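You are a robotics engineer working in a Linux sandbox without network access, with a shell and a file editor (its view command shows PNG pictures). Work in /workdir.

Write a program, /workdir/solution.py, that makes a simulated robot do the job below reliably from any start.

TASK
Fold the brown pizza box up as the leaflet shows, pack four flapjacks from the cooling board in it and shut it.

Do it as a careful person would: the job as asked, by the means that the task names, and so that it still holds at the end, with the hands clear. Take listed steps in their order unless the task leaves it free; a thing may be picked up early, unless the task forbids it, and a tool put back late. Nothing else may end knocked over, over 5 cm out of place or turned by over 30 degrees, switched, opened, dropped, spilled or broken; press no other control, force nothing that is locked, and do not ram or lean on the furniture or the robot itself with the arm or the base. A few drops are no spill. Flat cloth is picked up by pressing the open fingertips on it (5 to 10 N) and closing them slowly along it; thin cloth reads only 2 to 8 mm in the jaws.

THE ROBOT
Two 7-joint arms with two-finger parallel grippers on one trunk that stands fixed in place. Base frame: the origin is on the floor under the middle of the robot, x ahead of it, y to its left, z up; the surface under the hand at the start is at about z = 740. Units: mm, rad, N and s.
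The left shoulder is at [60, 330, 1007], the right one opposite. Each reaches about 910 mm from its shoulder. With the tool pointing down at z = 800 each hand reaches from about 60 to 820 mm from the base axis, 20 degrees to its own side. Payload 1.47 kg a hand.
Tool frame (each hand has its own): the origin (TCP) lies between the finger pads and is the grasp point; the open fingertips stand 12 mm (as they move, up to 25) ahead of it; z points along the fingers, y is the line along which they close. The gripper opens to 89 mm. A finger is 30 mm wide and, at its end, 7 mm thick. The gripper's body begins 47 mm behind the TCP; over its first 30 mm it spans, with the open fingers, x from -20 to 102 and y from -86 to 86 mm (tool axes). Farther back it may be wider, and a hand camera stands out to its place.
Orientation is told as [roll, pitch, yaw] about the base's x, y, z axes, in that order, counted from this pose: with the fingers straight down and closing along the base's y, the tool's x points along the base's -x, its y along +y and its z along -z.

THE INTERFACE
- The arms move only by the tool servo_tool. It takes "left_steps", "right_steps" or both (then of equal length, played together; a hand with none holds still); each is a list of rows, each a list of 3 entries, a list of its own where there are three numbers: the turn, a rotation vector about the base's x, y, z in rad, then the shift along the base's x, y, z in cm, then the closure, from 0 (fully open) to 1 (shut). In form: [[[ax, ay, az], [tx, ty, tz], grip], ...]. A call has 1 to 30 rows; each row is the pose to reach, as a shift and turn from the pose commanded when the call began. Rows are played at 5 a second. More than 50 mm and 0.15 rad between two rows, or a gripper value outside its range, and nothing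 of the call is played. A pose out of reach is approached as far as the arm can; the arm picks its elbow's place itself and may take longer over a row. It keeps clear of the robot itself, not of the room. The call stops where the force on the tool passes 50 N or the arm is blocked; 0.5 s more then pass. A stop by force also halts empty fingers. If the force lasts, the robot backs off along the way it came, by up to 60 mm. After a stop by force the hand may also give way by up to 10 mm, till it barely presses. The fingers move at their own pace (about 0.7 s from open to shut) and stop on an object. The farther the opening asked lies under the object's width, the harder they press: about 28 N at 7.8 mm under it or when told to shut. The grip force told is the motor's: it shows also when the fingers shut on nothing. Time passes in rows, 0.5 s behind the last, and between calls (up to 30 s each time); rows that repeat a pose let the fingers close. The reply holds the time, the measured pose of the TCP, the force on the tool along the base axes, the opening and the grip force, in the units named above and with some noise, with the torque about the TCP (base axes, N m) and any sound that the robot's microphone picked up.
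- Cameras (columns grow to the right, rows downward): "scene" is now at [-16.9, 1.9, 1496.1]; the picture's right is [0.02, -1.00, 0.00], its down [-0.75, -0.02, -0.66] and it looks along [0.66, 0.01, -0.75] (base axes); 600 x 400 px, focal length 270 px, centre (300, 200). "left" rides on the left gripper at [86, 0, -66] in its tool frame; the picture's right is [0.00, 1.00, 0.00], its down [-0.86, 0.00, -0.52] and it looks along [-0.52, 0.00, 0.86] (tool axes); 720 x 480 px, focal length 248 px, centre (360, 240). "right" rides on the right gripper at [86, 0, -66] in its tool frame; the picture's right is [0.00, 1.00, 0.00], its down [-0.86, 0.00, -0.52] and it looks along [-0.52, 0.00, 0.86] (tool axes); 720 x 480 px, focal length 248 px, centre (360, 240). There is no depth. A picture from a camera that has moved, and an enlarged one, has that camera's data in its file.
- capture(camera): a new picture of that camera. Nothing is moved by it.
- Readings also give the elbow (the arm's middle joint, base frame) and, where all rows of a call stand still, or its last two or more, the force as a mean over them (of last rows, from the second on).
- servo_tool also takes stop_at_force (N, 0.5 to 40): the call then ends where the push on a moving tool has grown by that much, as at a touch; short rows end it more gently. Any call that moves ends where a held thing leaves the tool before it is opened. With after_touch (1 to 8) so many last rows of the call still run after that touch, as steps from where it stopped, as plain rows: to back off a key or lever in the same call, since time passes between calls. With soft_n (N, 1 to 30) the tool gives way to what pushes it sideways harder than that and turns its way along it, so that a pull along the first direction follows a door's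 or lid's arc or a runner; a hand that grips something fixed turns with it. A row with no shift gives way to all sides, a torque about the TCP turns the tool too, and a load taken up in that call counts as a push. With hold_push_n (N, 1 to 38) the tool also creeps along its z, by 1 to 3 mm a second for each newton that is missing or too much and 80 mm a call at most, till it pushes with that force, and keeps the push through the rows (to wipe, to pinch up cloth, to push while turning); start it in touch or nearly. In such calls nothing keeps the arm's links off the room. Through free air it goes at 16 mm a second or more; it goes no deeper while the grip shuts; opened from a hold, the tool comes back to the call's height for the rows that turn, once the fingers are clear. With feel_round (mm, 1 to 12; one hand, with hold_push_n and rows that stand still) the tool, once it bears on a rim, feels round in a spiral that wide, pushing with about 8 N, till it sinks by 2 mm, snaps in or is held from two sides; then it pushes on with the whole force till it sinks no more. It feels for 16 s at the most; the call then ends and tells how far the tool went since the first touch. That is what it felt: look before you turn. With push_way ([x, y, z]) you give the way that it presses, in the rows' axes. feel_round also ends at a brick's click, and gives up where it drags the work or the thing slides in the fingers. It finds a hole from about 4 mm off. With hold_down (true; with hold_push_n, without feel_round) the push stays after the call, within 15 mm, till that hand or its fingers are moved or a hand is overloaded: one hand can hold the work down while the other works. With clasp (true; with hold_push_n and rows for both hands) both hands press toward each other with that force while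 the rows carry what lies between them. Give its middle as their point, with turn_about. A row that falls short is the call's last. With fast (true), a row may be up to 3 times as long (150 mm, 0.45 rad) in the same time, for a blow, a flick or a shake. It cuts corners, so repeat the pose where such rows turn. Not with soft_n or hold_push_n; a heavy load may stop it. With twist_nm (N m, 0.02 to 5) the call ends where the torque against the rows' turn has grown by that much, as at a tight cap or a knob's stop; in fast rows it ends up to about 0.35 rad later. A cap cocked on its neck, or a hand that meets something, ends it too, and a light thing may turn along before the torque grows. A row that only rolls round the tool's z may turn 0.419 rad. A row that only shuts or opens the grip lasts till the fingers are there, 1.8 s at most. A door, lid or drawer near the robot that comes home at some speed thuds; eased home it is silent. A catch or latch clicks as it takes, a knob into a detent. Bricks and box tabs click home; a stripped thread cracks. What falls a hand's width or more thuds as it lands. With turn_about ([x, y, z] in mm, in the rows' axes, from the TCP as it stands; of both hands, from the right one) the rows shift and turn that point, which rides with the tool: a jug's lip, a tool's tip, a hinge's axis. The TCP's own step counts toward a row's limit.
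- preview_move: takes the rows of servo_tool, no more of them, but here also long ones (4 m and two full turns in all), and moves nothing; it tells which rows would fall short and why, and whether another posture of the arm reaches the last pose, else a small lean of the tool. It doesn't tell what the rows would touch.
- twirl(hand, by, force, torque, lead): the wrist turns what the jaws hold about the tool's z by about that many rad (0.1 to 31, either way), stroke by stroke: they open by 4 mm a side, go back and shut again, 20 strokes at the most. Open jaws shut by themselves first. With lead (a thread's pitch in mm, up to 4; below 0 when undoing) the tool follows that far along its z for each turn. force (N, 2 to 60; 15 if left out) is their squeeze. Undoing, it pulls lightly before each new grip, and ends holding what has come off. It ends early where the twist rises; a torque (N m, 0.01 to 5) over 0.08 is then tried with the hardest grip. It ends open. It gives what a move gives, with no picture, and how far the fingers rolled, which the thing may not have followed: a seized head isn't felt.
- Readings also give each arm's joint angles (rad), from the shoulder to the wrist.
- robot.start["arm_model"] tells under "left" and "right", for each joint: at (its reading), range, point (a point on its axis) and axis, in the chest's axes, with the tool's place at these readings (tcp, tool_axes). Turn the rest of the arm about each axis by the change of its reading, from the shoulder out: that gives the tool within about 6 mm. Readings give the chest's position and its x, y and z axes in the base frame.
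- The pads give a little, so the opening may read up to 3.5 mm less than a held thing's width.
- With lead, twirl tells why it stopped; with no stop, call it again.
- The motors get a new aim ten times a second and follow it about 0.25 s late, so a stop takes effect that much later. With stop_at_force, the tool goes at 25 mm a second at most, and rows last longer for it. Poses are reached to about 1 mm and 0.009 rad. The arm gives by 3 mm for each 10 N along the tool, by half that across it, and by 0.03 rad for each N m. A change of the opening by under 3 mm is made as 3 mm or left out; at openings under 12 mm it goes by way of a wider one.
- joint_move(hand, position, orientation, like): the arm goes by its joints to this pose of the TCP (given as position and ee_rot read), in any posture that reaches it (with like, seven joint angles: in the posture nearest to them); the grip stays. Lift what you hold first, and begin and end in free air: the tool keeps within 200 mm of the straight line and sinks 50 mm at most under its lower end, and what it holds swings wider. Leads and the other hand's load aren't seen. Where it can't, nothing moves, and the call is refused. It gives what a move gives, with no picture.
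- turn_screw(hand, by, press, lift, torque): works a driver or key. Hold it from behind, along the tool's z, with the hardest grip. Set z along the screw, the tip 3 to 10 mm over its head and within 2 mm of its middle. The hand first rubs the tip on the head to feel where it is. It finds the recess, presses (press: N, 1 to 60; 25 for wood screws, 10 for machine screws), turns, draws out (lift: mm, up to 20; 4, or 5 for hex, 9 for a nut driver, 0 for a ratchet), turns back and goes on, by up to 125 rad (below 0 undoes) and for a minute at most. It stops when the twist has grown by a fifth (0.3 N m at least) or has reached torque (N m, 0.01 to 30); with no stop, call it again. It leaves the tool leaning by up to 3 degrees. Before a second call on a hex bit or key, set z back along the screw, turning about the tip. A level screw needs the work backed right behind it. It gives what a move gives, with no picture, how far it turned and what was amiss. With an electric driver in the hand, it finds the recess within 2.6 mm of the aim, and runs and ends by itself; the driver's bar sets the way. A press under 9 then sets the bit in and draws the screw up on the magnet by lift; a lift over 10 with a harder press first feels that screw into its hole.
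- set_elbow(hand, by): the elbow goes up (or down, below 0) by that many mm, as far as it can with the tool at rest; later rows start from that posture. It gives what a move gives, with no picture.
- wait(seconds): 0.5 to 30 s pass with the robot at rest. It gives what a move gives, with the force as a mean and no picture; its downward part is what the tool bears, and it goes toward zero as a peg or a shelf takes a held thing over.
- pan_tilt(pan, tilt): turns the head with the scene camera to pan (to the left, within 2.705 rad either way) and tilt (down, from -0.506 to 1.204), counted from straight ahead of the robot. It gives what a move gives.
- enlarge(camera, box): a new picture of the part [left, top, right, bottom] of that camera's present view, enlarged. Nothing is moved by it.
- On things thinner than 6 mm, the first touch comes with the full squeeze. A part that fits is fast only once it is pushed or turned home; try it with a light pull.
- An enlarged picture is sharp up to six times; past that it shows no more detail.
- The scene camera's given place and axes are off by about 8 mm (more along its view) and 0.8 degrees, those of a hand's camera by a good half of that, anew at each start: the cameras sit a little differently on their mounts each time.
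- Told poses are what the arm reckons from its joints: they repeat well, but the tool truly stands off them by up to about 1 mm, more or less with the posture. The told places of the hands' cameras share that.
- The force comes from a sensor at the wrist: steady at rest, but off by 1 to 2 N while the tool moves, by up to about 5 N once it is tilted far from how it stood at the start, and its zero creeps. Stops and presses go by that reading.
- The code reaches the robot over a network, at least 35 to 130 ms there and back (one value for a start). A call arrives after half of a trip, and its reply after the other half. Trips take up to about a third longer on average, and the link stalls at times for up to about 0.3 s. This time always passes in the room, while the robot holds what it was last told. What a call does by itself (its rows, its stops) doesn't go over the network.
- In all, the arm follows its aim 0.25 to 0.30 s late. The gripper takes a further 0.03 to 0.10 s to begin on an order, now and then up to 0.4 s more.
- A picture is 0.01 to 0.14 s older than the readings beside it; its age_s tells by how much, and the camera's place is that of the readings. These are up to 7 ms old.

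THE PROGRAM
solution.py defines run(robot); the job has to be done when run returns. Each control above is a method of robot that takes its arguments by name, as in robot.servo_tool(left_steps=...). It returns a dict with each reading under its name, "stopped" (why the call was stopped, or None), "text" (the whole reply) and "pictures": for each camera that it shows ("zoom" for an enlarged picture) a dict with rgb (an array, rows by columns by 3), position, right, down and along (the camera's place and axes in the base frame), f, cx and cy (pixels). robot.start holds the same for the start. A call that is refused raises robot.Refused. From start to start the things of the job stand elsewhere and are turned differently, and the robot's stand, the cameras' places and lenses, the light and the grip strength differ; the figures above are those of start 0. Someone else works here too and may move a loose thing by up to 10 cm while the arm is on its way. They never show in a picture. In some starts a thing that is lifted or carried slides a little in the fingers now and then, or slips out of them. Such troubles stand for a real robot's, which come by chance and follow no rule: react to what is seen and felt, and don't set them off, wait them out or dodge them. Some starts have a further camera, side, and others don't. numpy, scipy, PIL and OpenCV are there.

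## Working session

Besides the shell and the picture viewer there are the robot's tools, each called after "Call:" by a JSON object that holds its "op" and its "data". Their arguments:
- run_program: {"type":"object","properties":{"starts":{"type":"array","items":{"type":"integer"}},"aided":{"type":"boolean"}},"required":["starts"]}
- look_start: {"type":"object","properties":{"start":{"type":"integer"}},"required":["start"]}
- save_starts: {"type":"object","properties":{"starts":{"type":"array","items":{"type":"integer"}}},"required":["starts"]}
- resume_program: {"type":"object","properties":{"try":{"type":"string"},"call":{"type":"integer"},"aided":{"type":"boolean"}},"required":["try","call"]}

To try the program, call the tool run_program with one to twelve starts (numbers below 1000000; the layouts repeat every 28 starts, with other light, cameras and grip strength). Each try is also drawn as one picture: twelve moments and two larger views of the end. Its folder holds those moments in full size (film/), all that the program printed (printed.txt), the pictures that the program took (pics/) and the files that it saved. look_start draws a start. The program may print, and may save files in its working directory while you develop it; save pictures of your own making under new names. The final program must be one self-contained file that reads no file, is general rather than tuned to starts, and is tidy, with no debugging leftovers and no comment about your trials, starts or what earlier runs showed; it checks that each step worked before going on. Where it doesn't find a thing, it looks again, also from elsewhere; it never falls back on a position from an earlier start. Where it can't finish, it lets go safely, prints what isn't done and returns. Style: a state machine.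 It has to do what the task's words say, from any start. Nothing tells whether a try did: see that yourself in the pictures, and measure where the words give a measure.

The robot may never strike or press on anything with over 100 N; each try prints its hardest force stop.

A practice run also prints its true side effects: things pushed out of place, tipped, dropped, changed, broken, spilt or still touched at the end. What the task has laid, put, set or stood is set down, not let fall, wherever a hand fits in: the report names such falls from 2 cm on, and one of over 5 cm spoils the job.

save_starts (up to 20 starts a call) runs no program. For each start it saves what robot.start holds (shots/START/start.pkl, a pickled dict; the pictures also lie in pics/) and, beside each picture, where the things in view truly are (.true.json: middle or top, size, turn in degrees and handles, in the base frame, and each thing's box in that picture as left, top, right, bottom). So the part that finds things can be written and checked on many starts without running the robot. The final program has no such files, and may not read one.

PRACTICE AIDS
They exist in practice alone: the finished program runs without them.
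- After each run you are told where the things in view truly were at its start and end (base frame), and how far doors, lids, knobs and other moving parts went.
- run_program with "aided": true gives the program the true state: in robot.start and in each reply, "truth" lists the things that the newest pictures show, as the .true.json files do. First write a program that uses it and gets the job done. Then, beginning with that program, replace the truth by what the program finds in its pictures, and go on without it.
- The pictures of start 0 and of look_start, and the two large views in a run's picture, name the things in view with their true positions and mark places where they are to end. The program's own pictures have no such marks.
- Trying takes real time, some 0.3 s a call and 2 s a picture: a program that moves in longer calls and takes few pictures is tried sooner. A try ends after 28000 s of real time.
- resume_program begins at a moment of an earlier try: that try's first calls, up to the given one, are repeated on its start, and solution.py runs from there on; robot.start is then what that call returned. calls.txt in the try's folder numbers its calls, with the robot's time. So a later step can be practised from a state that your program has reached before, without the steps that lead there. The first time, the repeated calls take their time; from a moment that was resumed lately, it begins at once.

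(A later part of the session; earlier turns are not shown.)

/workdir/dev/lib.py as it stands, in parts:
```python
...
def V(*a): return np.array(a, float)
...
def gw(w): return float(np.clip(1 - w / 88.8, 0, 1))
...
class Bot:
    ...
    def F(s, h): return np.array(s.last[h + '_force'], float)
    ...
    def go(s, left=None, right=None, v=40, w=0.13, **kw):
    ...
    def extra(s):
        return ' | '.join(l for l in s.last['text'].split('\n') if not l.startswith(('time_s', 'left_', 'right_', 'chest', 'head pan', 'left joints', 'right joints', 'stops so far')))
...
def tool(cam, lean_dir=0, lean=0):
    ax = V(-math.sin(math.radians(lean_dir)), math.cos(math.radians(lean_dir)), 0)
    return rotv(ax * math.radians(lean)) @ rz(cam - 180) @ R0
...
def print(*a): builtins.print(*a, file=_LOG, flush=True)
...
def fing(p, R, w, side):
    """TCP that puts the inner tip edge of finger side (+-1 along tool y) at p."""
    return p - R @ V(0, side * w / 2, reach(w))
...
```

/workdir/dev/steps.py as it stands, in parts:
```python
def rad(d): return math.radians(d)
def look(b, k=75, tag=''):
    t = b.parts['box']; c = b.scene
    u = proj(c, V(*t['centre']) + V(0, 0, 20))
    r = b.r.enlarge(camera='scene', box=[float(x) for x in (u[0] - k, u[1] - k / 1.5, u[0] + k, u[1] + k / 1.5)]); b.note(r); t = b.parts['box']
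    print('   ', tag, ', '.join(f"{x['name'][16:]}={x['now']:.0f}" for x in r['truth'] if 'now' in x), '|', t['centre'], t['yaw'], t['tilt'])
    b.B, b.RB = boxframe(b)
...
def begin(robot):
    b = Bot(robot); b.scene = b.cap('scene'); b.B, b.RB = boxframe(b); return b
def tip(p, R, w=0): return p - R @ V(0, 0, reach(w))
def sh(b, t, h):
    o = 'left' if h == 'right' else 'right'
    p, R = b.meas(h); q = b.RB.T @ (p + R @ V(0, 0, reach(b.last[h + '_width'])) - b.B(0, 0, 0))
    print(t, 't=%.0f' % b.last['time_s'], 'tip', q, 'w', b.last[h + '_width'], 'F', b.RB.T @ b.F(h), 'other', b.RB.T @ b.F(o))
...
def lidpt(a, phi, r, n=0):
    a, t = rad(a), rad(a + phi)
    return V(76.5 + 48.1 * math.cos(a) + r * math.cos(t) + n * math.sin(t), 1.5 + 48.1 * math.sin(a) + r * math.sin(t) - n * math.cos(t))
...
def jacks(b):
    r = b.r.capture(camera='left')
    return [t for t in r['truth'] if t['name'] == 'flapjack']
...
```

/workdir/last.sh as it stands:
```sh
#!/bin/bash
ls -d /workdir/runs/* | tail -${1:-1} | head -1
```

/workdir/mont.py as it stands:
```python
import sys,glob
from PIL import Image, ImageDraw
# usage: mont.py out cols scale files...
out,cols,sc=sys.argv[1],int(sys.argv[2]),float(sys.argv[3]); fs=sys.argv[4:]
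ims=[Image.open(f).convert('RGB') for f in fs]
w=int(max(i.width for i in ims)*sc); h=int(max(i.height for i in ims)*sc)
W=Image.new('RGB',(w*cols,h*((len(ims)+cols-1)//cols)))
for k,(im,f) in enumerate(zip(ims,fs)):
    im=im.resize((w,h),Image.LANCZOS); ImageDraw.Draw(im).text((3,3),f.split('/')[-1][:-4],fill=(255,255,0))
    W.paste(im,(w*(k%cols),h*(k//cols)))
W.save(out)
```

```bash
cd /workdir && sed -n 272,407p dev/steps.py; cat dev/e14.py dev/e18.py dev/e19.py; tail -5 runs/056*/calls.txt; cat mk.sh lg.sh
```

```text
def front_lift(b, force=4.5, top=44):
    B, RB = b.B, b.RB; h = 'left'; W = 88.8; L = 101
    R = RB @ tool(180, -90, 3)
    sd = -np.sign((RB.T @ R)[1, 1]); n = RB @ V(0, -1, 0)
    f = lambda u, z: (fing(B(0, -76.5 - u, z), R, W, sd), R, 0)
    b.go(left=[f(L + 8, 60), f(L + 8, 6)])
    b.go(left=[f(L + 8, -5)], v=2, stop_at_force=3)
    z0 = (b.meas(h)[0] - f(0, 0)[0])[2]; F0 = b.F(h)
    u = L - force * 0.9
    b.go(left=[f(L + 4, z0), f(u, z0), f(u, z0 + 2.5), (None,)], v=4)
    F = (b.F(h) - F0) @ n; sh(b, 'preload u=%.1f F=%.1f' % (u, F), h)
    u -= np.clip((force - F) / 1.1, -3, 3)
    arc = lambda t: f((u - min(1.5, t / 12)) * math.cos(rad(t)) + 1.5 * math.sin(rad(t)), z0 + 1 + u * math.sin(rad(t)))
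    b.go(left=[arc(t) for t in np.linspace(4, top / 2, 5)] + [(None,)], v=8); sh(b, 'half', h); peek(b, h)
    b.go(left=[arc(t) for t in np.linspace(top / 2 + 4, top, 4)] + [(None,)] * 4, v=8); sh(b, 'top', h); peek(b, h)
    b.go(left=[f(L + 5, 55), f(L + 12, 80)], v=12); peek(b, h)
    return z0
def fine(b, cam, keys):
    r = b.r.capture(camera=cam); b.note(r)
    print('      ', {x['name'][16:]: x['now'] for x in r['truth'] if 'now' in x and x['name'][16:] in keys}, b.parts['box']['centre'], b.parts['box']['yaw'])
def front_lift(b, force=5, top=48):
    B, RB = b.B, b.RB; h = 'left'; W = 88.8; L = 101
    K = ('front wall', 'wall top', 'inner wall')
    sd = -np.sign(tool(180, -90, 3)[1, 1]); n = RB @ V(0, -1, 0)
    def f(u, z, lam=3):
        R = RB @ tool(180, -90, lam); return fing(B(0, -76.5 - u, z), R, W, sd), R, 0
    b.go(left=[f(L + 8, 60), f(L + 8, 6)])
    b.go(left=[f(L + 8, -5)], v=2, stop_at_force=3)
    z0 = (b.meas(h)[0] - f(0, 0)[0])[2]; F0 = b.F(h)
    u = L - force * 0.8
    b.go(left=[f(L + 4, z0), f(u, z0), f(u, z0 + 2.5), (None,)], v=4)
    F = (b.F(h) - F0) @ n; sh(b, 'preload u=%.1f F=%.1f' % (u, F), h)
    u -= np.clip((force - F) / 1.1, -3, 3)
    arc = lambda t, lam=3, d=0: f((u - d - min(1.5, t / 12)) * math.cos(rad(t)) + 1.5 * math.sin(rad(t)), z0 + 1 + u * math.sin(rad(t)), lam)
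    b.go(left=[arc(t) for t in (4, 8, 12, 15)] + [(None,)] * 3, v=8); sh(b, 'first', h); fine(b, h, K)
    b.go(left=[arc(t) for t in (11, 7, 4)] + [arc(3, d=-2), arc(2, d=-4), f(L + 3, z0 + 4), f(L + 3, z0 + 1), (None,)], v=8); sh(b, 'set', h); fine(b, h, K)
    b.go(left=[f(u, z0 + 1), (None,)], v=4); sh(b, 'pre2', h); fine(b, h, K)
    b.go(left=[arc(t, 3 + t, t / 10) for t in np.linspace(4, top / 2, 5)] + [(None,)], v=12); sh(b, 'half', h); fine(b, h, K)
    b.go(left=[arc(t, 3 + top / 2, t / 10) for t in np.linspace(top / 2 + 4, top, 4)] + [(None,)] * 4, v=8); sh(b, 'top', h); fine(b, h, K)
    b.go(left=[f(L + 5, 55, 20), f(L + 12, 80, 20)], v=12); fine(b, h, K)
    return z0
def front_lift(b, force=5, top=70):
    B, RB = b.B, b.RB; h = 'left'; W = 88.8; L = 101
    K = ('front wall', 'wall top', 'inner wall')
    sd = -np.sign(tool(180, -90, 3)[1, 1]); n = RB @ V(0, -1, 0)
    def f(u, z, lam=3):
        R = RB @ tool(180, -90, lam); return fing(B(0, -76.5 - u, z), R, W, sd), R, 0
    b.go(left=[f(L + 8, 60), f(L + 8, 6)])
    b.go(left=[f(L + 8, -5)], v=2, stop_at_force=3)
    z0 = (b.meas(h)[0] - f(0, 0)[0])[2]; F0 = b.F(h)
    u = L - force * 0.8
    b.go(left=[f(L + 4, z0), f(u, z0), f(u, z0 + 2.5), (None,)], v=4)
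    F = (b.F(h) - F0) @ n; sh(b, 'preload u=%.1f F=%.1f' % (u, F), h)
    u -= np.clip((force - F) / 1.1, -3, 3)
    arc = lambda t, lam=3, d=0: f((u - d - min(1.5, t / 12)) * math.cos(rad(t)) + 1.5 * math.sin(rad(t)), z0 + 1 + u * math.sin(rad(t)), lam)
    b.go(left=[arc(t) for t in (4, 8, 12, 15, 15, 11, 7, 4)] + [arc(3, d=-2), arc(2, d=-4), f(L + 3, z0 + 4), f(L + 3, z0 + 1), f(u, z0 + 1)], v=8); sh(b, 'set', h); fine(b, h, K)
    b.go(left=[arc(t, 3 + min(t, 27), t / 6) for t in np.linspace(4, top, 14)] + [(None,)] * 6, v=14); sh(b, 'top', h); fine(b, h, K)
    b.go(left=[f(85, 75, 30), f(L + 12, 70, 30)], v=20); fine(b, h, K)
    return z0
def front_roll(b, z0):
    B, RB = b.B, b.RB; h = 'left'
    sd = np.sign(tool(180, -90, 3)[1, 1])
    off = np.zeros(3)
    def g(P, lam, w):
        R = RB @ tool(180, -90, lam); return fing(B(0, P[0], z0 + P[1]), R, w, sd) + off, R, gw(w)
    def arc(t, r=85):
        t = rad(t); return V(-76.5 - r * math.cos(t) - 7 * math.sin(t), 1.5 + r * math.sin(t) - 7 * math.cos(t))
    b.go(left=[g((-185, 110), 30, 0), g((-195, 60), 45, 0), g((-185, 22), 50, 0), g(arc(20), 50, 0)]); look(b)
    b.go(left=[g(arc(t, np.interp(t, [50, 80], [85, 78])), 50, 0) for t in np.linspace(30, 90, 7)], v=14); sh(b, 'up', h); look(b)
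    def roll(al):
        t = rad(al); d = V(math.cos(t), math.sin(t)); n = V(-d[1], d[0])
        if al >= 0: P = V(-76.5, 49.6) + 30 * d + 1.5 * n
        else: P = V(-69.6, 49.6) + np.interp(al, [-60, 0], [36, 23]) * d + 1.5 * n
        A = V(np.interp(al, [-40, 0], [-78.5, -82]), np.interp(al, [-70, 20], [14, 35])); e = P - A
        lam = min(50, math.degrees(math.atan2(e[1], e[0]))); w = np.linalg.norm(e)
        return g(P + n * max(0, 7 * math.sin(rad(al - lam))), lam, w)
    for als in ((90, 75, 60, 45), (30, 15, 0), (-10, -20), (-30, -40), (-50, -60), (-70, -80)):
        b.go(left=[roll(a) for a in als] + [(None,)], v=6, w=0.08); sh(b, als[-1], h); look(b)
        if b.F(h)[2] > 30: return
        off[:] = roll(als[-1])[0] - b.meas(h)[0]; off *= 0.7; print('off', RB.T @ off)
    b.go(left=[g((-73, 14), 0, 0)] * 6, v=5); sh(b, 'shut', h); print(b.extra()); look(b)
    off *= 0
    b.go(left=[g((-73, 6), 0, 0)] * 3, v=2); sh(b, 'down', h); print(b.extra()); look(b)
    b.go(left=[(None, None, gw(30))] * 3 + [g((-58, 10), 0, 30), g((-58, 90), 0, 30)], v=25); sh(b, 'off', h); look(b)
def lift2(b, h, f, n, L, force, first, top, K=()):
    """f(u, z, lean): pose of the pad's lower edge at u from the crease."""
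    b.go(**{h: [f(L + 8, 65), f(L + 8, 6)]})
    b.go(**{h: [f(L + 8, -5)]}, v=2, stop_at_force=3)
    z0 = (b.meas(h)[0] - f(0, 0)[0])[2]; F0 = b.F(h)
    u = L - force * 0.8
    b.go(**{h: [f(L + 4, z0), f(u, z0), f(u, z0 + 2), (None,)]}, v=4)
    F = (b.F(h) - F0) @ n; sh(b, 'preload u=%.1f F=%.1f' % (u, F), h)
    u -= np.clip((force - F) / 1.1, -3, 4)
    arc = lambda t, lam=3, d=0: f((u - d) * math.cos(rad(t)) + 1.5 * math.sin(rad(t)), z0 + 1 + u * math.sin(rad(t)), lam)
    b.go(**{h: [arc(t * first) for t in (0.1, 0.4, 0.7, 1, 1, 1)]}, v=8); sh(b, 'first', h); fine(b, h, K)
    b.go(**{h: [arc(t * first) for t in (0.7, 0.45)] + [f(u + 2, z0 + 5), f((u + L) / 2 + 2, z0 + 4), f(L + 3, z0 + 4), f(L + 3, z0 + 1), f(u + 2, z0 + 1)]}, v=8); sh(b, 'set', h); fine(b, h, K)
    b.go(**{h: [arc(t, 3 + min(t, 20), -2) for t in np.linspace(5, top, 10)] + [(None,)]}, v=14); sh(b, 'top', h); fine(b, h, K)
    return z0
def side(b, s, peak=170):
    B, RB = b.B, b.RB; W = 88.8
    sd = s * np.sign(tool(90, 90 - 90 * s, 3)[0, 1]); n = RB @ V(s, 0, 0)
    def f(u, z, lam=3):
        R = RB @ tool(90, 90 - 90 * s, lam); return fing(B(s * (81.5 + u), 35, z), R, W, sd), R, 0
    nm = 'right ' if s > 0 else 'left '; K = (nm + 'side', nm + 'front ear', nm + 'back ear')
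    z0 = lift2(b, 'right', f, n, 48.5, 8, 14, 50, K)
    peek(b, 'right'); B, RB = b.B, b.RB
    def arc(th, r=39):
        t = rad(th); return f(r * math.cos(t) + 1.5 * math.sin(t), z0 + 1.5 + r * math.sin(t) - 1.5 * math.cos(t))
    P = [f(14, z0 + 33, 10), f(1.5, z0 + 37)] + [arc(t) for t in (105, 120, 135, 150)]
    b.go(right=P + [P[-1]], v=8); sh(b, 'over', 'right'); fine(b, 'right', K)
    for t in (160, peak):
        b.go(right=[arc(t)] * 3, v=6); sh(b, 'over%d' % t, 'right'); fine(b, 'right', K)
    b.go(right=[(None,)] * 20); fine(b, 'right', K)
    b.go(right=[arc(145), arc(120, 42), arc(95, 45), arc(80, 45), f(10, 75)], v=15); fine(b, 'right', K)
def lift2(b, h, f, n, L, force, first, top, K=()):
    """f(u, z, lean): pose of the pad's lower edge at u from the crease."""
    b.go(**{h: [f(L + 8, 65), f(L + 8, 6)]})
    b.go(**{h: [f(L + 8, -5)]}, v=2, stop_at_force=3)
    z0 = (b.meas(h)[0] - f(0, 0)[0])[2]; F0 = b.F(h)
    u = L - force * 0.8
    b.go(**{h: [f(L + 4, z0 - 0.5), f(u, z0 - 0.5), f(u, z0 + 2), (None,)]}, v=4)
    F = (b.F(h) - F0) @ n; sh(b, 'preload u=%.1f F=%.1f' % (u, F), h)
    u -= np.clip((force - F) / 1.1, -3, 5)
    arc = lambda t, r, lam=3: f(r * math.cos(rad(t)), z0 + r * math.sin(rad(t)), lam)
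    b.go(**{h: [f(u, z0 + 2)] + [arc(t * first, u) for t in (0.25, 0.5, 0.75, 1, 1, 1, 1)]}, v=6); sh(b, 'first', h); fine(b, h, K)
    b.go(**{h: [f(L + 2, z0 + 22), f(L + 5, z0 + 15), f(L + 5, z0 + 2), (None,)]}, v=10); sh(b, 'set', h); fine(b, h, K)
    b.go(**{h: [f(L - 6, z0 + 2, 8)] + [arc(t, L - 8, 15) for t in np.linspace(15, top, 6)] + [(None,)]}, v=14); sh(b, 'top', h); fine(b, h, K)
    return z0
def side(b, s, peak=170):
    B, RB = b.B, b.RB; W = 88.8
    sd = s * np.sign(tool(90, 90 - 90 * s, 3)[0, 1]); n = RB @ V(s, 0, 0)
    def f(u, z, lam=3):
        R = RB @ tool(90, 90 - 90 * s, lam); return fing(B(s * (81.5 + u), 35, z), R, W, sd), R, 0
    nm = 'right ' if s > 0 else 'left '; K = (nm + 'side', nm + 'front ear', nm + 'back ear')
    z0 = lift2(b, 'right', f, n, 48.5, 12, 38, 50, K)
    peek(b, 'right'); B, RB = b.B, b.RB
def run(robot):
    b = begin(robot)
    b.cmd['left'][2] = 1
    release(b, 'right', 70); look(b)
    R = b.RB @ tool(90, 0, 40)
    b.go(right=[(tip(b.B(70, 20, 100), R), R, 1), (tip(b.B(70, -73, 85), R), R, 1), (tip(b.B(66, -73, 63), R), R, 1)]); look(b)
    for n in (8, 16, 24, 32):
        b.go(right=[(None,)] * 6, hold_push_n=n, hold_down=True, push_way=[0, 0, -1]); sh(b, n, 'right'); print(b.extra()); look(b)
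    b.go(left=[(None, None, gw(14))] * 3); sh(b, 'loose', 'right'); print(b.extra()); look(b)
    b.go(left=[(None, None, gw(30))] * 3); sh(b, 'open', 'right'); print(b.extra()); look(b)
    release(b, 'right', 50); look(b)
    release(b, 'left', 70); look(b)
def run(robot):
    b = begin(robot)
    Rl = b.RB @ tool(-90, -90, 20)
    press(b, 'left', 0, 152, Rl, 50, 30); peek(b, 'right')
    flatten(b, (-77.3, 222), 180, 90, ('left lid wing', 'lid', 'back wall'), 180)
    flatten(b, (77.3, 222), 0, 90, ('right lid wing', 'lid', 'back wall'), 180)
    release(b, 'left', 60); look(b)
    b.go(right=[(b.B(0, 330, 160), b.RB @ tool(180), 0)])
    press(b, 'left', 20, 170, b.RB @ tool(-90, -90, 25), 0, 37, bias=(0, 4)); peek(b, 'right')
    K = ('lid flap', 'lid', 'back wall')
    crack(b, (-25, 267.7), 90, 180, 39.8, K)
    flatten(b, (0, 267.7), 90, 180, K, 125, w=45)
    release(b, 'left', 60); look(b)
    shift_box2(b)
    b.go(left=[(b.B(0, -20, 150), b.RB @ tool(-90, -90, 25), 1)], w=0.14)
    press(b, 'left', -30, -20, b.RB @ tool(-90, -90, 25), 0, 20); look(b)
    b.go(right=[(b.B(60, 280, 150), b.RB @ tool(-130))], w=0.14)
    raise_lid(b)
    release(b, 'left', 70); look(b)
    b.go(right=[(b.B(60, 300, 250), b.RB @ tool(180), 0)], w=0.14)
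    b.go(left=[(V(640, 135, 1000), tool(-90), 0)])
    T = sorted(jacks(b), key=lambda t: t['centre'][0]); print(T)
    for t, (x, y) in zip(T, ((31, 30), (-31, 30), (31, -26))):
        pack(b, t, x, y); look(b)
def shift_box2(b):
    b.go(left=[(b.B(0, 0, 150), b.RB @ tool(180))], w=0.14)
    shift_box(b, (520, -80), 180)
def run(robot):
    b = begin(robot)
    b.cmd['right'][2] = 1; b.cmd['left'][2] = 1
    B, RB = b.B, b.RB
    R = tool(-90, 90, 45); O = V(0, 76.5, 1.5); q = V(75.5, 190, 18)
    def f(a, w, back=0):
        Q = rx(a); R1 = RB @ Q @ R; return tip(B(*(O + Q @ (q - O))), R1) - R1[:, 2] * back, R1, gw(w)
    for a in range(10, 63, 6):
        b.go(right=[f(a, 0)], v=15, w=0.08); sh(b, a, 'right'); print(b.last['left_elbow'], b.last['right_elbow'], b.last['right_joint angles'], b.last['left_position'], b.extra())
    look(b)
    b.go(right=[(None,)] * 15)
    b.go(right=[f(a, 0) for a in (50, 35)] + [f(35, 30)] * 3 + [f(35, 30, 70)], v=20, w=0.1); look(b)
    release(b, 'left', 70); look(b)
    g = close_lid(b, 22)
    R = b.RB @ tool(180, -90, 55)
    b.go(left=[(tip(b.B(0, -100, 70), R), R, 1)], w=0.14); look(b)
242 394.6 s enlarge
243 396.4 s servo_tool
244 396.6 s enlarge
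245 399.6 s servo_tool
246 403.4 s servo_tool
#!/bin/bash
cd /workdir; cat dev/lib.py "$@" > solution.py
#!/bin/bash
d=${1:-$(/workdir/last.sh)}
sed -E "s/[a-z ]+=-?0(, | )//g; s/right /R/g; s/left /L/g" $d/log.txt | grep -v "stops so far" | cut -c1-220
```

View /workdir/pics/leaf.png

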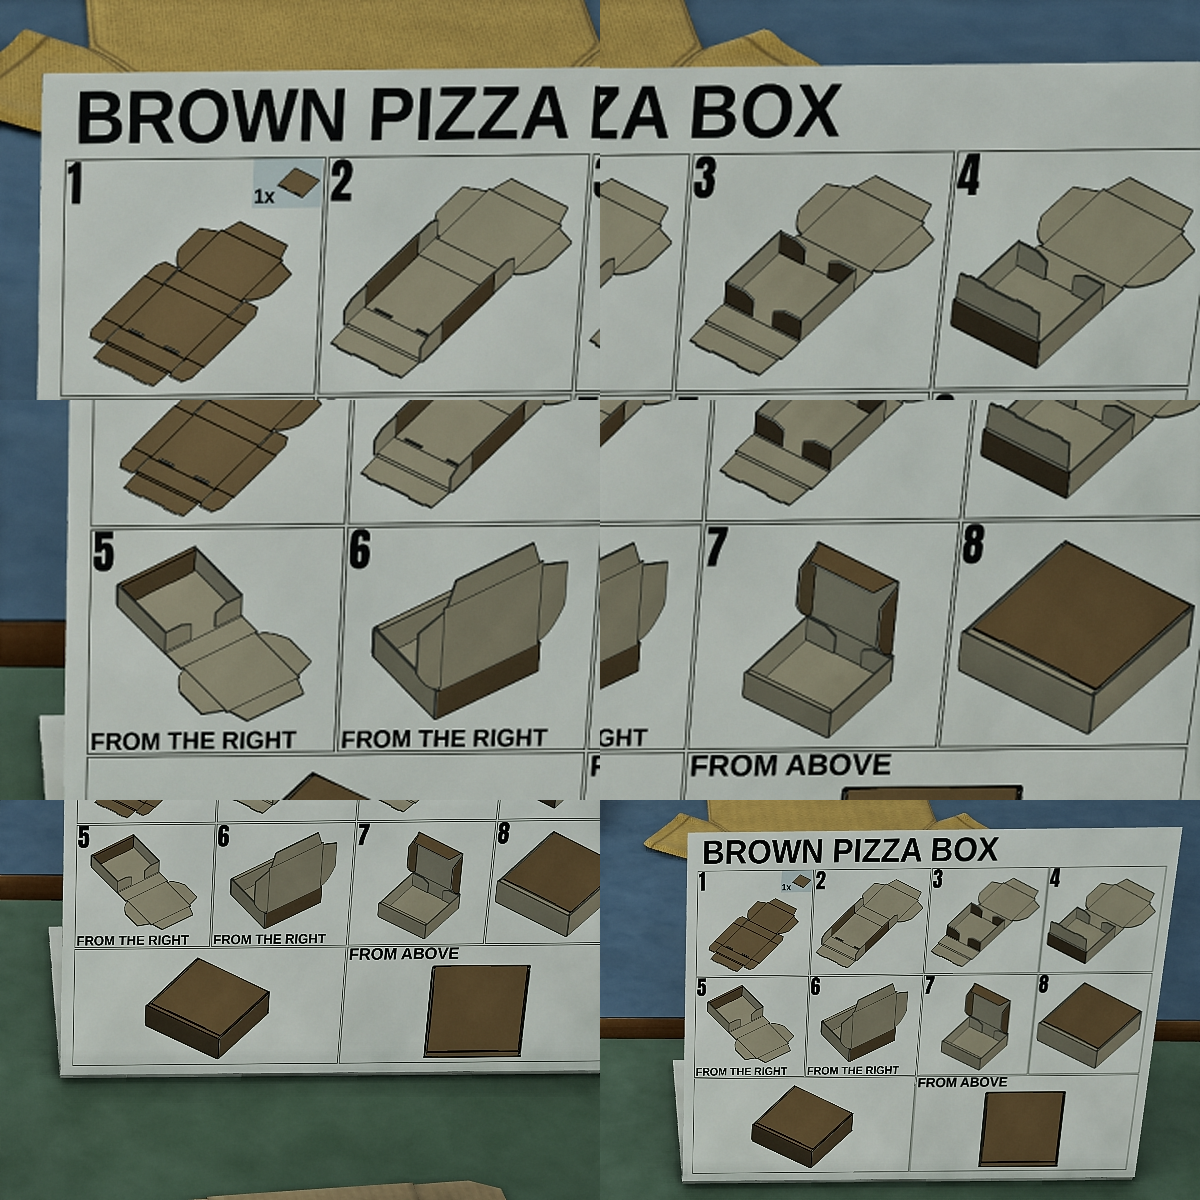

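```bash
cd /workdir && cat >> dev/steps.py <<'EOF'
def pack(b, t, x, y, under):
    c = V(*t['centre']); az = t['yaw'] % 180
    R = tool(az)
    b.go(left=[(c + V(0, 0, 120), R, gw(58))], w=0.14); b.go(left=[(c + V(0, 0, 17), R, gw(58))], v=20)
    for w in (50, 45, 42 - under):
        b.go(left=[(None, None, gw(w))] * 2); print(w, b.last['left_width'], b.last['left_grip_force'], b.F('left'))
    b.carry = True
    b.go(left=[(c + V(0, 0, 110),)] + [(None,)] * 3, v=20); print('up', b.last['left_width'], b.last['left_grip_force'], b.F('left'), b.extra())
    R = b.RB @ tool(-90)
    b.go(left=[(b.B(x, y, 120), R)], w=0.1)
    b.go(left=[(b.B(x, y, 3 + 9 + 17 + 1), R), (None,), (None,)], v=15); print('down', b.last['left_width'], b.last['left_grip_force'], b.F('left'), b.extra())
    b.carry = False
    b.go(left=[(None, None, gw(48))] * 2 + [(b.B(x, y, 120),)], v=20); print(b.extra())
EOF
cat > dev/e20.py <<'EOF'
def run(robot):
    b = begin(robot)
    b.go(left=[(V(640, 135, 1000), tool(90), 0)])
    T = sorted(jacks(b), key=lambda t: t['centre'][0]); print(T)
    for t, (x, y), u in zip(T, ((31, 30), (-31, 30), (31, -26), (-31, -26)), (0.5, 1.5, 3, 6)):
        pack(b, t, x, y, u); look(b)
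    print(jacks(b))
EOF
./mk.sh dev/steps.py dev/e20.py; ls runs | tail -3
```

```text
054_start6
055_start6
056_start6
```

Call:
{"op": "resume_program", "data": {"try": "056_start6", "call": 245, "aided": true}}

```text
start 6: the program ran to its end; ended at 460 s after 35 calls; force stops 0; side effects: flapjack was dropped, not set down; flapjack was let fall 6 cm into its place; picture: runs/057_start6/film.png
truly, at the start (base frame, mm): brown pizza box middle [524.0, -147.0, 741.0], turned -168.0 degrees; flapjack middle [707.0, 121.0, 759.0], turned -85.0 degrees; brown pizza box inside top [524.0, -149.0, 743.0], turned -168.0 degrees; flapjack middle [553.0, 125.0, 759.0], turned -89.0 degrees; flapjack middle [630.0, 147.0, 759.0], turned -95.0 degrees; flapjack middle [784.0, 143.0, 759.0], turned -93.0 degrees; brown pizza box right side middle [421.0, -168.0, 741.0], turned to -0.0 degrees (shut 90.0, open 0.0); brown pizza box right front ear middle [400.0, -68.0, 741.0], turned to -0.0 degrees (shut 90.0, open 0.0); brown pizza box right back ear middle [441.0, -266.0, 741.0], turned to 0.0 degrees (shut 90.0, open 0.0); brown pizza box front wall middle [504.0, -48.0, 741.0], turned to -0.0 degrees (shut 90.0, open 0.0); brown pizza box wall top middle [498.0, -21.0, 741.0], turned to -0.0 degrees (shut 90.0, open 0.0); brown pizza box back wall middle [544.0, -246.0, 741.0], turned to -0.0 degrees (shut 90.0, open 0.0); brown pizza box inner wall middle [493.0, 5.0, 741.0], turned to 0.0 degrees (shut 90.0, open 0.0); brown pizza box left side middle [628.0, -126.0, 741.0], turned to -0.0 degrees (shut 90.0, open 0.0); brown pizza box left front ear middle [607.0, -25.0, 741.0], turned to -0.0 degrees (shut 90.0, open 0.0); brown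 pizza box right lid wing middle [471.0, -361.0, 741.0], turned to 0.0 degrees (shut 90.0, open 0.0)
truly, at the end (base frame, mm): brown pizza box middle [519.0, -79.0, 741.0], turned -179.0 degrees; flapjack middle [489.0, -109.0, 752.0], turned -89.0 degrees; brown pizza box inside top [519.0, -81.0, 743.0], turned -179.0 degrees; flapjack middle [631.0, 147.0, 759.0], turned -95.0 degrees; flapjack middle [489.0, -52.0, 752.0], turned -89.0 degrees; flapjack middle [784.0, 143.0, 759.0], turned -93.0 degrees; cooling board middle [668.0, 134.0, 745.0], turned -91.0 degrees; brown pizza box lid flap middle [522.0, -331.0, 834.0], turned to 70.1 degrees (shut 90.0, open 0.0); brown pizza box right lid wing middle [444.0, -263.0, 805.0], turned to 90.0 degrees (shut 90.0, open 0.0); brown pizza box lid middle [521.0, -266.0, 787.0], turned to -0.7 degrees (shut 90.0, open 0.0); brown pizza box left lid wing middle [595.0, -261.0, 805.0], turned to 99.6 degrees (shut 90.0, open 0.0); brown pizza box left side middle [601.0, -78.0, 766.0], turned to 88.7 degrees (shut 90.0, open 0.0); brown pizza box wall top middle [518.0, -5.0, 790.0], turned to 83.3 degrees (shut 90.0, open 0.0); brown pizza box front wall middle [518.0, -2.0, 766.0], turned to 89.4 degrees (shut 90.0, open 0.0); brown pizza box inner wall middle [518.0, -9.0, 767.0], turned to 95.8 degrees (shut 90.0, open 0.0); brown pizza box right back ear middle [464.0, -157.0, 766.0], turned to 81.6 degrees (shut 90.0, open 0.0)
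truly, parts that move: brown pizza box right side turns from 90 (shut) to 0 (open) degrees: -0 at the start, -0 to 89 on the way, 88.8 at the end; brown pizza box right front ear turns from 90 (shut) to 0 (open) degrees: -0 at the start, -0 to 89.7 on the way, 89.7 at the end; brown pizza box right back ear turns from 90 (shut) to 0 (open) degrees: 0 at the start, 0 to 87 on the way, 81.6 at the end; brown pizza box front wall turns from 90 (shut) to 0 (open) degrees: -0 at the start, -0 to 89.5 on the way, 89.4 at the end; brown pizza box wall top turns from 90 (shut) to 0 (open) degrees: -0 at the start, -0 to 85.2 on the way, 83.3 at the end; brown pizza box back wall turns from 90 (shut) to 0 (open) degrees: -0 at the start, -0.1 to 60.2 on the way, 22.9 at the end; brown pizza box inner wall turns from 90 (shut) to 0 (open) degrees: 0 at the start, 0 to 95.8 on the way, 95.8 at the end; brown pizza box left side turns from 90 (shut) to 0 (open) degrees: -0 at the start, -0 to 89 on the way, 88.7 at the end
```

```bash
cd /workdir && ./lg.sh; cat runs/057_start6/calls.txt | tail -36
```

```text
[{'name': 'flapjack', 'centre': [553.0, 125.0, 759.0], 'size': [52.0, 42.0, 18.0], 'yaw': -89.0, 'tilt': 0, 'foot_top_z': [750.0, 768.0]}, {'name': 'flapjack', 'centre': [630.0, 147.0, 759.0], 'size': [52.0, 42.0, 18.0],
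50 50.3 0.1 [-0.6  0.1 -0.4]
45 45.6 0.1 [-0.4  0.2 -0.4]
41.5 42.2 1.1 [-0.4  0.3 -0.3]
up 42.2 0.9 [-0.5 -0.2 -0.9] 
down 42.2 0.8 [-0.6  0.2 -0.6] 

     Rback ear=82, Rside=89, wall top=83, back wall=23, Lback ear=80, inner wall=96, front wall=89, Lside=89, Rlid wing=90, lid flap=70 | [519.0, -79.0, 741.0] -179.0 0
50 50.0 0.1 [-0.5 -0.2 -0.5]
45 44.9 0.1 [-0.5  0.1 -0.2]
  (left) stopped in row 2 (Lhand): the held thing Lthe tool; the commanded pose is now the measured one
40.5 41.5 1.5 [-0.7  0.1  1.4]
up 40.8 0.0 [-0.7  0.2 -0.6] 
down 40.8 0.0 [-0.5 -0.2 -0.7] 

     Lback ear=80, Lside=89, wall top=83, back wall=23, Rback ear=82, inner wall=96, front wall=89, Rside=89, Rfront ear=90, Llid wing=100 | [519.0, -79.0, 741.0] -179.0 0
50 50.0 0.0 [-0.4  0.1 -0.8]
45 44.9 0.2 [-0.3  0.  -1. ]
39 40.8 4.5 [-0.7  0.2 -0.4]
up 40.8 5.0 [-0.7  0.2 -0.7] 
down 40.8 5.2 [0.4 0.2 0.8] 

     wall top=83, inner wall=96, Rside=89, front wall=89, Rback ear=82, Lside=89, Lback ear=80, back wall=23, lid flap=70, Rlid wing=90 | [519.0, -79.0, 741.0] -179.0 0
  off L[742.  115.5 875.9] [784. 143. 879.] Lhand out of reach, approached as far as the arm can: row 8 (row 8: the arm is stretched; short by 11.0 mm and 0.0 rad)
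245 399.6 s servo_tool
246 399.7 s capture
247 401.8 s servo_tool
248 401.9 s capture
249 403.3 s servo_tool
250 405.2 s servo_tool
251 406.4 s servo_tool
252 407.7 s servo_tool
253 408.7 s servo_tool
254 410.9 s servo_tool
255 413.8 s servo_tool
256 416.8 s servo_tool
257 419.1 s servo_tool
258 419.2 s enlarge
259 421.4 s servo_tool
260 423.3 s servo_tool
261 424.3 s servo_tool
262 425.6 s servo_tool
263 427.3 s servo_tool
264 428.1 s servo_tool
265 430.4 s servo_tool
266 433.2 s servo_tool
267 436.2 s servo_tool
268 438.5 s servo_tool
269 438.6 s enlarge
270 440.6 s servo_tool
271 442.6 s servo_tool
272 443.9 s servo_tool
273 444.9 s servo_tool
274 446.2 s servo_tool
275 448.4 s servo_tool
276 451.4 s servo_tool
277 453.7 s servo_tool
278 456.7 s servo_tool
279 456.8 s enlarge
280 460.1 s servo_tool
```

View /workdir/runs/057_start6/film.png

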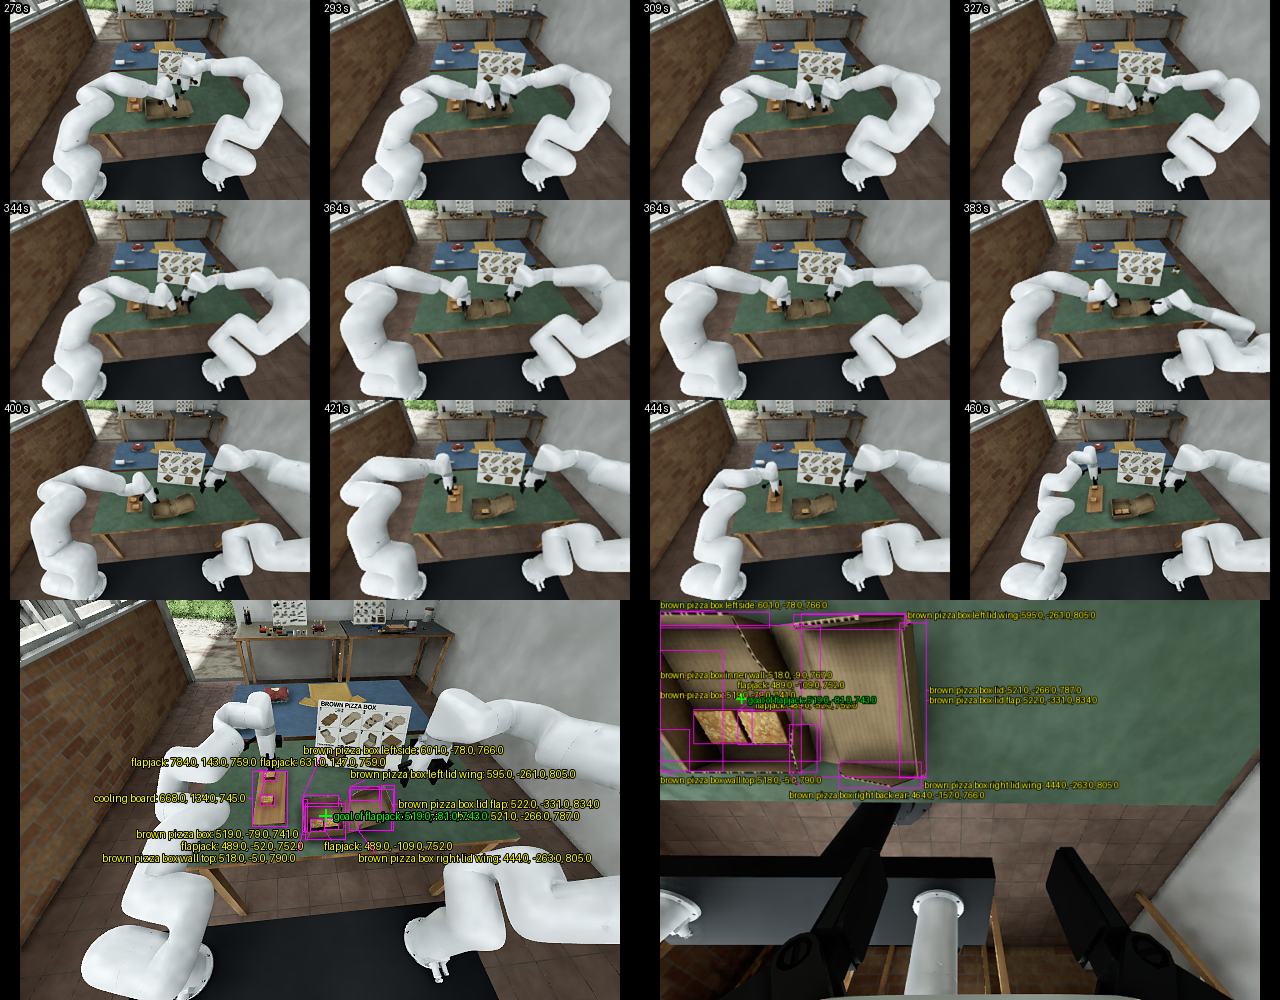

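```bash
cd /workdir
cat >> dev/steps.py <<'EOF'
def straddle(b, P, lam, w=88.8):
    R = b.RB @ tool(180, 90, lam); sd = np.sign(tool(180, 90, lam)[1, 1])
    return fing(b.B(0, *P), R, w, sd), R, gw(w)
def lam_for(phi, P=(79.5, 38)):
    L = np.arange(0, 80, 0.25); t = np.radians(L); n = V(math.cos(rad(phi)), math.sin(rad(phi)))
    d = np.minimum(*[(P[0] - k * np.cos(t) - 76.5) * n[0] + (P[1] + k * np.sin(t) - 49.6) * n[1] for k in (88.8, 95.8)])
    return L[np.argmin(abs(d - 1.5))]
def flap_pt(phi, psi, r, n=1.5):
    a, t = rad(phi), rad(phi + psi)
    return V(76.5 - 143.1 * math.sin(a) - r * math.sin(t) + n * math.cos(t), 49.6 + 143.1 * math.cos(a) + r * math.cos(t) + n * math.sin(t))
def guide(b, P, lam=55):
    R = b.RB @ tool(180, -90, lam)
    return tip(b.B(0, P[0] - 7 * math.cos(rad(lam)), P[1] - 7 * math.sin(rad(lam))), R), R, 1
def crack_lid(b):
    B, RB = b.B, b.RB
    R = RB @ tool(180); p = tip(B(0, -73, 30), R)
    b.go(left=[(p + V(0, 0, 80), R, gw(36)), (p,)], w=0.14); b.go(left=[(None, None, 1)] * 4); sh(b, 'hold', 'left'); look(b)
    def g(a, phi, lam, r=120, n=8):
        R1 = b.RB @ tool(180, 90, lam); P = lidpt(a, phi, r, n); return tip(b.B(0, *P), R1), R1, 1
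    b.go(right=[(b.B(0, 300, 200), b.RB @ tool(180, 90, 30), 1), g(35, 0, 60, 200, 20), g(20, 0, 65, 170, 20), g(22, 0, 65, 125, 15)], w=0.14)
    b.go(right=[g(a, 0, 55, 125) for a in (35, 50, 70, 90)] + [g(90, a, 55) for a in (15, 27)] + [(None,)] * 10, v=20); sh(b, 'up', 'right'); print(b.extra()); look(b)
    b.go(right=[g(90, 5, 55), g(65, 5, 55), g(40, 0, 60, 125, 20)], v=25); look(b)
    b.go(left=[(None, None, gw(24))] * 3 + [(p + V(0, 0, 50),)], v=20); look(b)
def shut(b):
    b.go(left=[guide(b, (-110, 90)), guide(b, (-90, 42)), guide(b, (-79, 42))], w=0.14, v=25); look(b)
    b.go(right=[straddle(b, (230, 45), 65)], w=0.14); look(b)
    b.go(right=[straddle(b, (79.5, 38), 65), (None,)], v=15); sh(b, 'in', 'right'); look(b)
    b.go(right=[straddle(b, (79.5, 38), l) for l in np.linspace(60, lam_for(68), 8)] + [(None,)], v=15); sh(b, 68, 'right'); look(b)
    b.go(left=[guide(b, (-105, 50)), guide(b, flap_pt(68, 65, 33, 14))], v=15); look(b)
    b.go(left=[guide(b, flap_pt(68, p, 33)) for p in (70, 80, 90, 100, 108)] + [(None,)], v=6); sh(b, 'flap', 'left'); look(b)
    for phi, psi, r in ((73, 103, 26), (79, 99, 15)):
        b.go(left=[guide(b, flap_pt(phi, psi, r))] * 2, right=[straddle(b, (79.5, 38), lam_for(phi))] * 2, v=5, w=0.04); sh(b, phi, 'left'); look(b)
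    b.go(left=[guide(b, (-95, 66)), guide(b, (-90, 42)), guide(b, (-80, 42))], v=15); look(b)
    for phi in (85, 90, 93):
        b.go(right=[straddle(b, (79.5, 38), lam_for(phi))] * 2, w=0.04); sh(b, phi, 'right'); print(b.extra()); look(b)
    b.go(right=[(None,)] * 20); 
    b.go(right=[(b.cmd['right'][0] + b.RB @ V(0, 10, 10),), (b.cmd['right'][0] + b.RB @ V(0, 30, 100),)], v=10); look(b)
    b.last = b.r.wait(seconds=10); look(b)
EOF
cat > dev/e21.py <<'EOF'
def run(robot):
    b = begin(robot)
    crack_lid(b)
    shut(b)
EOF
./mk.sh dev/steps.py dev/e21.py
```

```text
(no output)
```

Call:
{"op": "resume_program", "data": {"try": "057_start6", "call": 279, "aided": true}}

```text
start 6: the program ran to its end; ended at 522 s after 40 calls; force stops 0; side effects: flapjack was dropped, not set down; flapjack was let fall 6 cm into its place; picture: runs/058_start6/film.png
truly, at the start (base frame, mm): brown pizza box middle [524.0, -147.0, 741.0], turned -168.0 degrees; flapjack middle [707.0, 121.0, 759.0], turned -85.0 degrees; brown pizza box inside top [524.0, -149.0, 743.0], turned -168.0 degrees; flapjack middle [553.0, 125.0, 759.0], turned -89.0 degrees; flapjack middle [630.0, 147.0, 759.0], turned -95.0 degrees; flapjack middle [784.0, 143.0, 759.0], turned -93.0 degrees; brown pizza box right side middle [421.0, -168.0, 741.0], turned to -0.0 degrees (shut 90.0, open 0.0); brown pizza box right front ear middle [400.0, -68.0, 741.0], turned to -0.0 degrees (shut 90.0, open 0.0); brown pizza box right back ear middle [441.0, -266.0, 741.0], turned to 0.0 degrees (shut 90.0, open 0.0); brown pizza box front wall middle [504.0, -48.0, 741.0], turned to -0.0 degrees (shut 90.0, open 0.0); brown pizza box wall top middle [498.0, -21.0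, 741.0], turned to -0.0 degrees (shut 90.0, open 0.0); brown pizza box back wall middle [544.0, -246.0, 741.0], turned to -0.0 degrees (shut 90.0, open 0.0); brown pizza box inner wall middle [493.0, 5.0, 741.0], turned to 0.0 degrees (shut 90.0, open 0.0); brown pizza box left side middle [628.0, -126.0, 741.0], turned to -0.0 degrees (shut 90.0, open 0.0); brown pizza box left front ear middle [607.0, -25.0, 741.0], turned to -0.0 degrees (shut 90.0, open 0.0); brown pizza box right lid wing middle [471.0, -361.0, 741.0], turned to 0.0 degrees (shut 90.0, open 0.0)
truly, at the end (base frame, mm): brown pizza box middle [518.0, -69.0, 741.0], turned -179.0 degrees; brown pizza box inside top [518.0, -71.0, 743.0], turned -179.0 degrees; flapjack middle [631.0, 147.0, 759.0], turned -95.0 degrees; flapjack middle [784.0, 143.0, 759.0], turned -93.0 degrees; brown pizza box wall top middle [516.0, 5.0, 790.0], turned to 81.9 degrees (shut 90.0, open 0.0); brown pizza box front wall middle [516.0, 8.0, 766.0], turned to 89.5 degrees (shut 90.0, open 0.0); brown pizza box inner wall middle [516.0, 1.0, 767.0], turned to 97.2 degrees (shut 90.0, open 0.0); brown pizza box lid flap middle [516.0, -4.0, 768.0], turned to 86.2 degrees (shut 90.0, open 0.0); brown pizza box left front ear middle [568.0, 6.0, 766.0], turned to 89.6 degrees (shut 90.0, open 0.0); brown pizza box lid middle [518.0, -76.0, 788.0], turned to 93.5 degrees (shut 90.0, open 0.0); brown pizza box left lid wing middle [592.0, -72.0, 770.0], turned to 99.4 degrees (shut 90.0, open 0.0); brown pizza box back wall middle [519.0, -147.0, 766.0], turned to 87.4 degrees (shut 90.0, open 0.0); brown pizza box left side middle [599.0, -67.0, 766.0], turned to 89.5 degrees (shut 90.0, open 0.0); brown pizza box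 right lid wing middle [441.0, -75.0, 770.0], turned to 90.0 degrees (shut 90.0, open 0.0); brown pizza box right side middle [436.0, -71.0, 766.0], turned to 89.5 degrees (shut 90.0, open 0.0); brown pizza box right back ear middle [465.0, -144.0, 766.0], turned to 89.4 degrees (shut 90.0, open 0.0)
truly, parts that move: brown pizza box right side turns from 90 (shut) to 0 (open) degrees: -0 at the start, -0 to 89.5 on the way, 89.5 at the end; brown pizza box right front ear turns from 90 (shut) to 0 (open) degrees: -0 at the start, -0 to 89.7 on the way, 89.6 at the end; brown pizza box right back ear turns from 90 (shut) to 0 (open) degrees: 0 at the start, 0 to 92 on the way, 89.4 at the end; brown pizza box front wall turns from 90 (shut) to 0 (open) degrees: -0 at the start, -0 to 89.6 on the way, 89.5 at the end; brown pizza box wall top turns from 90 (shut) to 0 (open) degrees: -0 at the start, -0 to 83.4 on the way, 81.9 at the end; brown pizza box back wall turns from 90 (shut) to 0 (open) degrees: -0 at the start, -0 to 90.5 on the way, 87.4 at the end; brown pizza box inner wall turns from 90 (shut) to 0 (open) degrees: 0 at the start, 0 to 97.2 on the way, 97.2 at the end; brown pizza box left side turns from 90 (shut) to 0 (open) degrees: -0 at the start, -0 to 89.5 on the way, 89.5 at the end
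```

```bash
cd /workdir && ./lg.sh
```

```text
hold t=464 tip [  0.3 -74.   29. ] w 9.5 F [ 0.4  0.1 -0.7] other [-0.3  0.  -0.1]
     wall top=83, inner wall=97, front wall=90, Rfront ear=90, Lside=89, Rside=89, Lback ear=80, Rback ear=82, lid flap=70, back wall=23 | [518.0, -78.0, 742.0] -179.0 0
up t=474 tip [  0.4  29.  160.8] w 0.0 F [-2.8  0.6  0.7] other [ 0.8 -1.  -0.3]

     wall top=83, inner wall=97, front wall=90, lid flap=70, lid=24, Llid wing=100, Rlid wing=90, Lside=89, Rside=89, back wall=90 | [518.0, -78.0, 742.0] -179.0 0
     wall top=83, inner wall=97, front wall=90, lid flap=70, lid=9, Lside=89, Rside=89, Llid wing=100, Rlid wing=90, Lback ear=85 | [518.0, -78.0, 742.0] -179.0 0
     wall top=82, lid flap=70, inner wall=97, front wall=90, lid=9, Llid wing=100, Rlid wing=90, Lside=89, Rside=89, back wall=41 | [518.0, -78.0, 741.0] -179.0 0
     wall top=82, front wall=90, inner wall=97, Rfront ear=90, lid flap=70, lid=9, Llid wing=100, Rlid wing=90, Rside=89, Lside=89 | [518.0, -78.0, 741.0] -179.0 0
     wall top=82, front wall=90, inner wall=97, Rfront ear=90, lid=9, lid flap=70, Llid wing=100, Rlid wing=90, Rside=89, Lside=89 | [518.0, -78.0, 741.0] -179.0 0
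in t=486 tip [ 0.5 60.5 78.3] w 88.7 F [-2.6  1.1  1. ] other [ 0.5 -1.2 -0.9]
     wall top=82, front wall=90, inner wall=97, lid=24, back wall=90, Rback ear=90, Lback ear=90, Llid wing=100, Rlid wing=90, Rside=89 | [518.0, -75.0, 744.0] -179.0 2
68 t=489 tip [ 0.  40.5 60.9] w 88.4 F [-1.5  1.   1.1] other [ 0.5 -0.3 -0.5]
     wall top=82, front wall=90, lid=66, inner wall=97, lid flap=70, back wall=90, Rfront ear=90, Rback ear=90, Lback ear=90, Llid wing=100 | [518.0, -75.0, 741.0] -179.0 0
     lid=67, lid flap=70, back wall=90, wall top=82, Rback ear=90, Lback ear=90, front wall=90, inner wall=97, Llid wing=100, Rlid wing=90 | [518.0, -74.0, 741.0] -179.0 0
flap t=493 tip [  0.3 -64.9  64.3] w 0.0 F [-0.  -1.3 -0.5] other [-1.2  1.2  1.5]
     lid flap=102, wall top=82, lid=68, front wall=90, inner wall=97, back wall=90, Rback ear=90, Lback ear=90, Llid wing=100, Rlid wing=90 | [518.0, -75.0, 741.0] -179.0 0
73 t=495 tip [  0.3 -68.6  59. ] w 0.0 F [ 0.7 -1.2 -0.9] other [-0.9  1.2  2.4]
     lid flap=98, wall top=82, lid=72, front wall=90, inner wall=97, back wall=90, Rback ear=90, Lback ear=90, Llid wing=100, Rlid wing=90 | [518.0, -75.0, 741.0] -179.0 0
79 t=496 tip [  0.3 -70.8  56. ] w 0.0 F [0.6 0.3 0.1] other [-0.8  1.   1.6]
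     wall top=82, lid flap=96, lid=78, front wall=89, inner wall=97, back wall=90, Rback ear=90, Lback ear=90, Llid wing=100, Rlid wing=90 | [518.0, -73.0, 741.0] -179.0 0
     wall top=82, lid=78, front wall=89, lid flap=96, inner wall=97, back wall=90, Rfront ear=90, Rback ear=90, Lback ear=90, Llid wing=100 | [518.0, -73.0, 741.0] -179.0 0
85 t=500 tip [ 0.1 35.  48.7] w 88.7 F [-0.5  0.7  1.3] other [ 0.9  0.2 -0.5]

     wall top=82, lid=87, front wall=89, lid flap=91, inner wall=97, back wall=87, Rfront ear=90, Rback ear=89, Lback ear=89, Llid wing=100 | [518.0, -69.0, 741.0] -179.0 0
90 t=502 tip [-0.4 35.2 45.3] w 88.7 F [-0.4  1.1  1.6] other [ 0.6 -0.1 -0.4]

     wall top=82, lid=90, front wall=90, inner wall=97, lid flap=90, back wall=89, Lback ear=91, Rback ear=91, Llid wing=99, Rlid wing=90 | [518.0, -69.0, 741.0] -179.0 0
93 t=503 tip [ 0.6 34.3 42.9] w 88.7 F [0.  0.6 2. ] other [ 1.1 -0.1 -0.4]

     wall top=82, lid=92, front wall=90, inner wall=97, lid flap=88, back wall=90, Rback ear=92, Lback ear=92, Llid wing=99, Rlid wing=90 | [518.0, -69.0, 741.0] -179.0 0
     wall top=82, front wall=90, inner wall=97, lid flap=86, lid=94, Llid wing=99, back wall=87, Lside=90, Rlid wing=90, Rside=90 | [518.0, -69.0, 741.0] -179.0 0
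     wall top=82, front wall=90, inner wall=97, lid flap=86, lid=94, Llid wing=99, back wall=87, Lside=90, Rlid wing=90, Rside=90 | [518.0, -69.0, 741.0] -179.0 0
```

```bash
cd /workdir
ls runs/058_start6/pics | grep png | tr '\n' ' '; cd runs/058_start6/pics; python3 ../../../mont.py ../../../pics/m58.png 3 0.65 $(ls *zoom.png | tail -12)
```

```text
326_zoom.png 327_scene.png 330_zoom.png 333_zoom.png 335_zoom.png 337_zoom.png 340_zoom.png 342_zoom.png 344_zoom.png 346_zoom.png 348_zoom.png 350_zoom.png 352_zoom.png 354_zoom.png 356_zoom.png 358_zoom.png 360_zoom.png 362_zoom.png 366_zoom.png 368_zoom.png 
```

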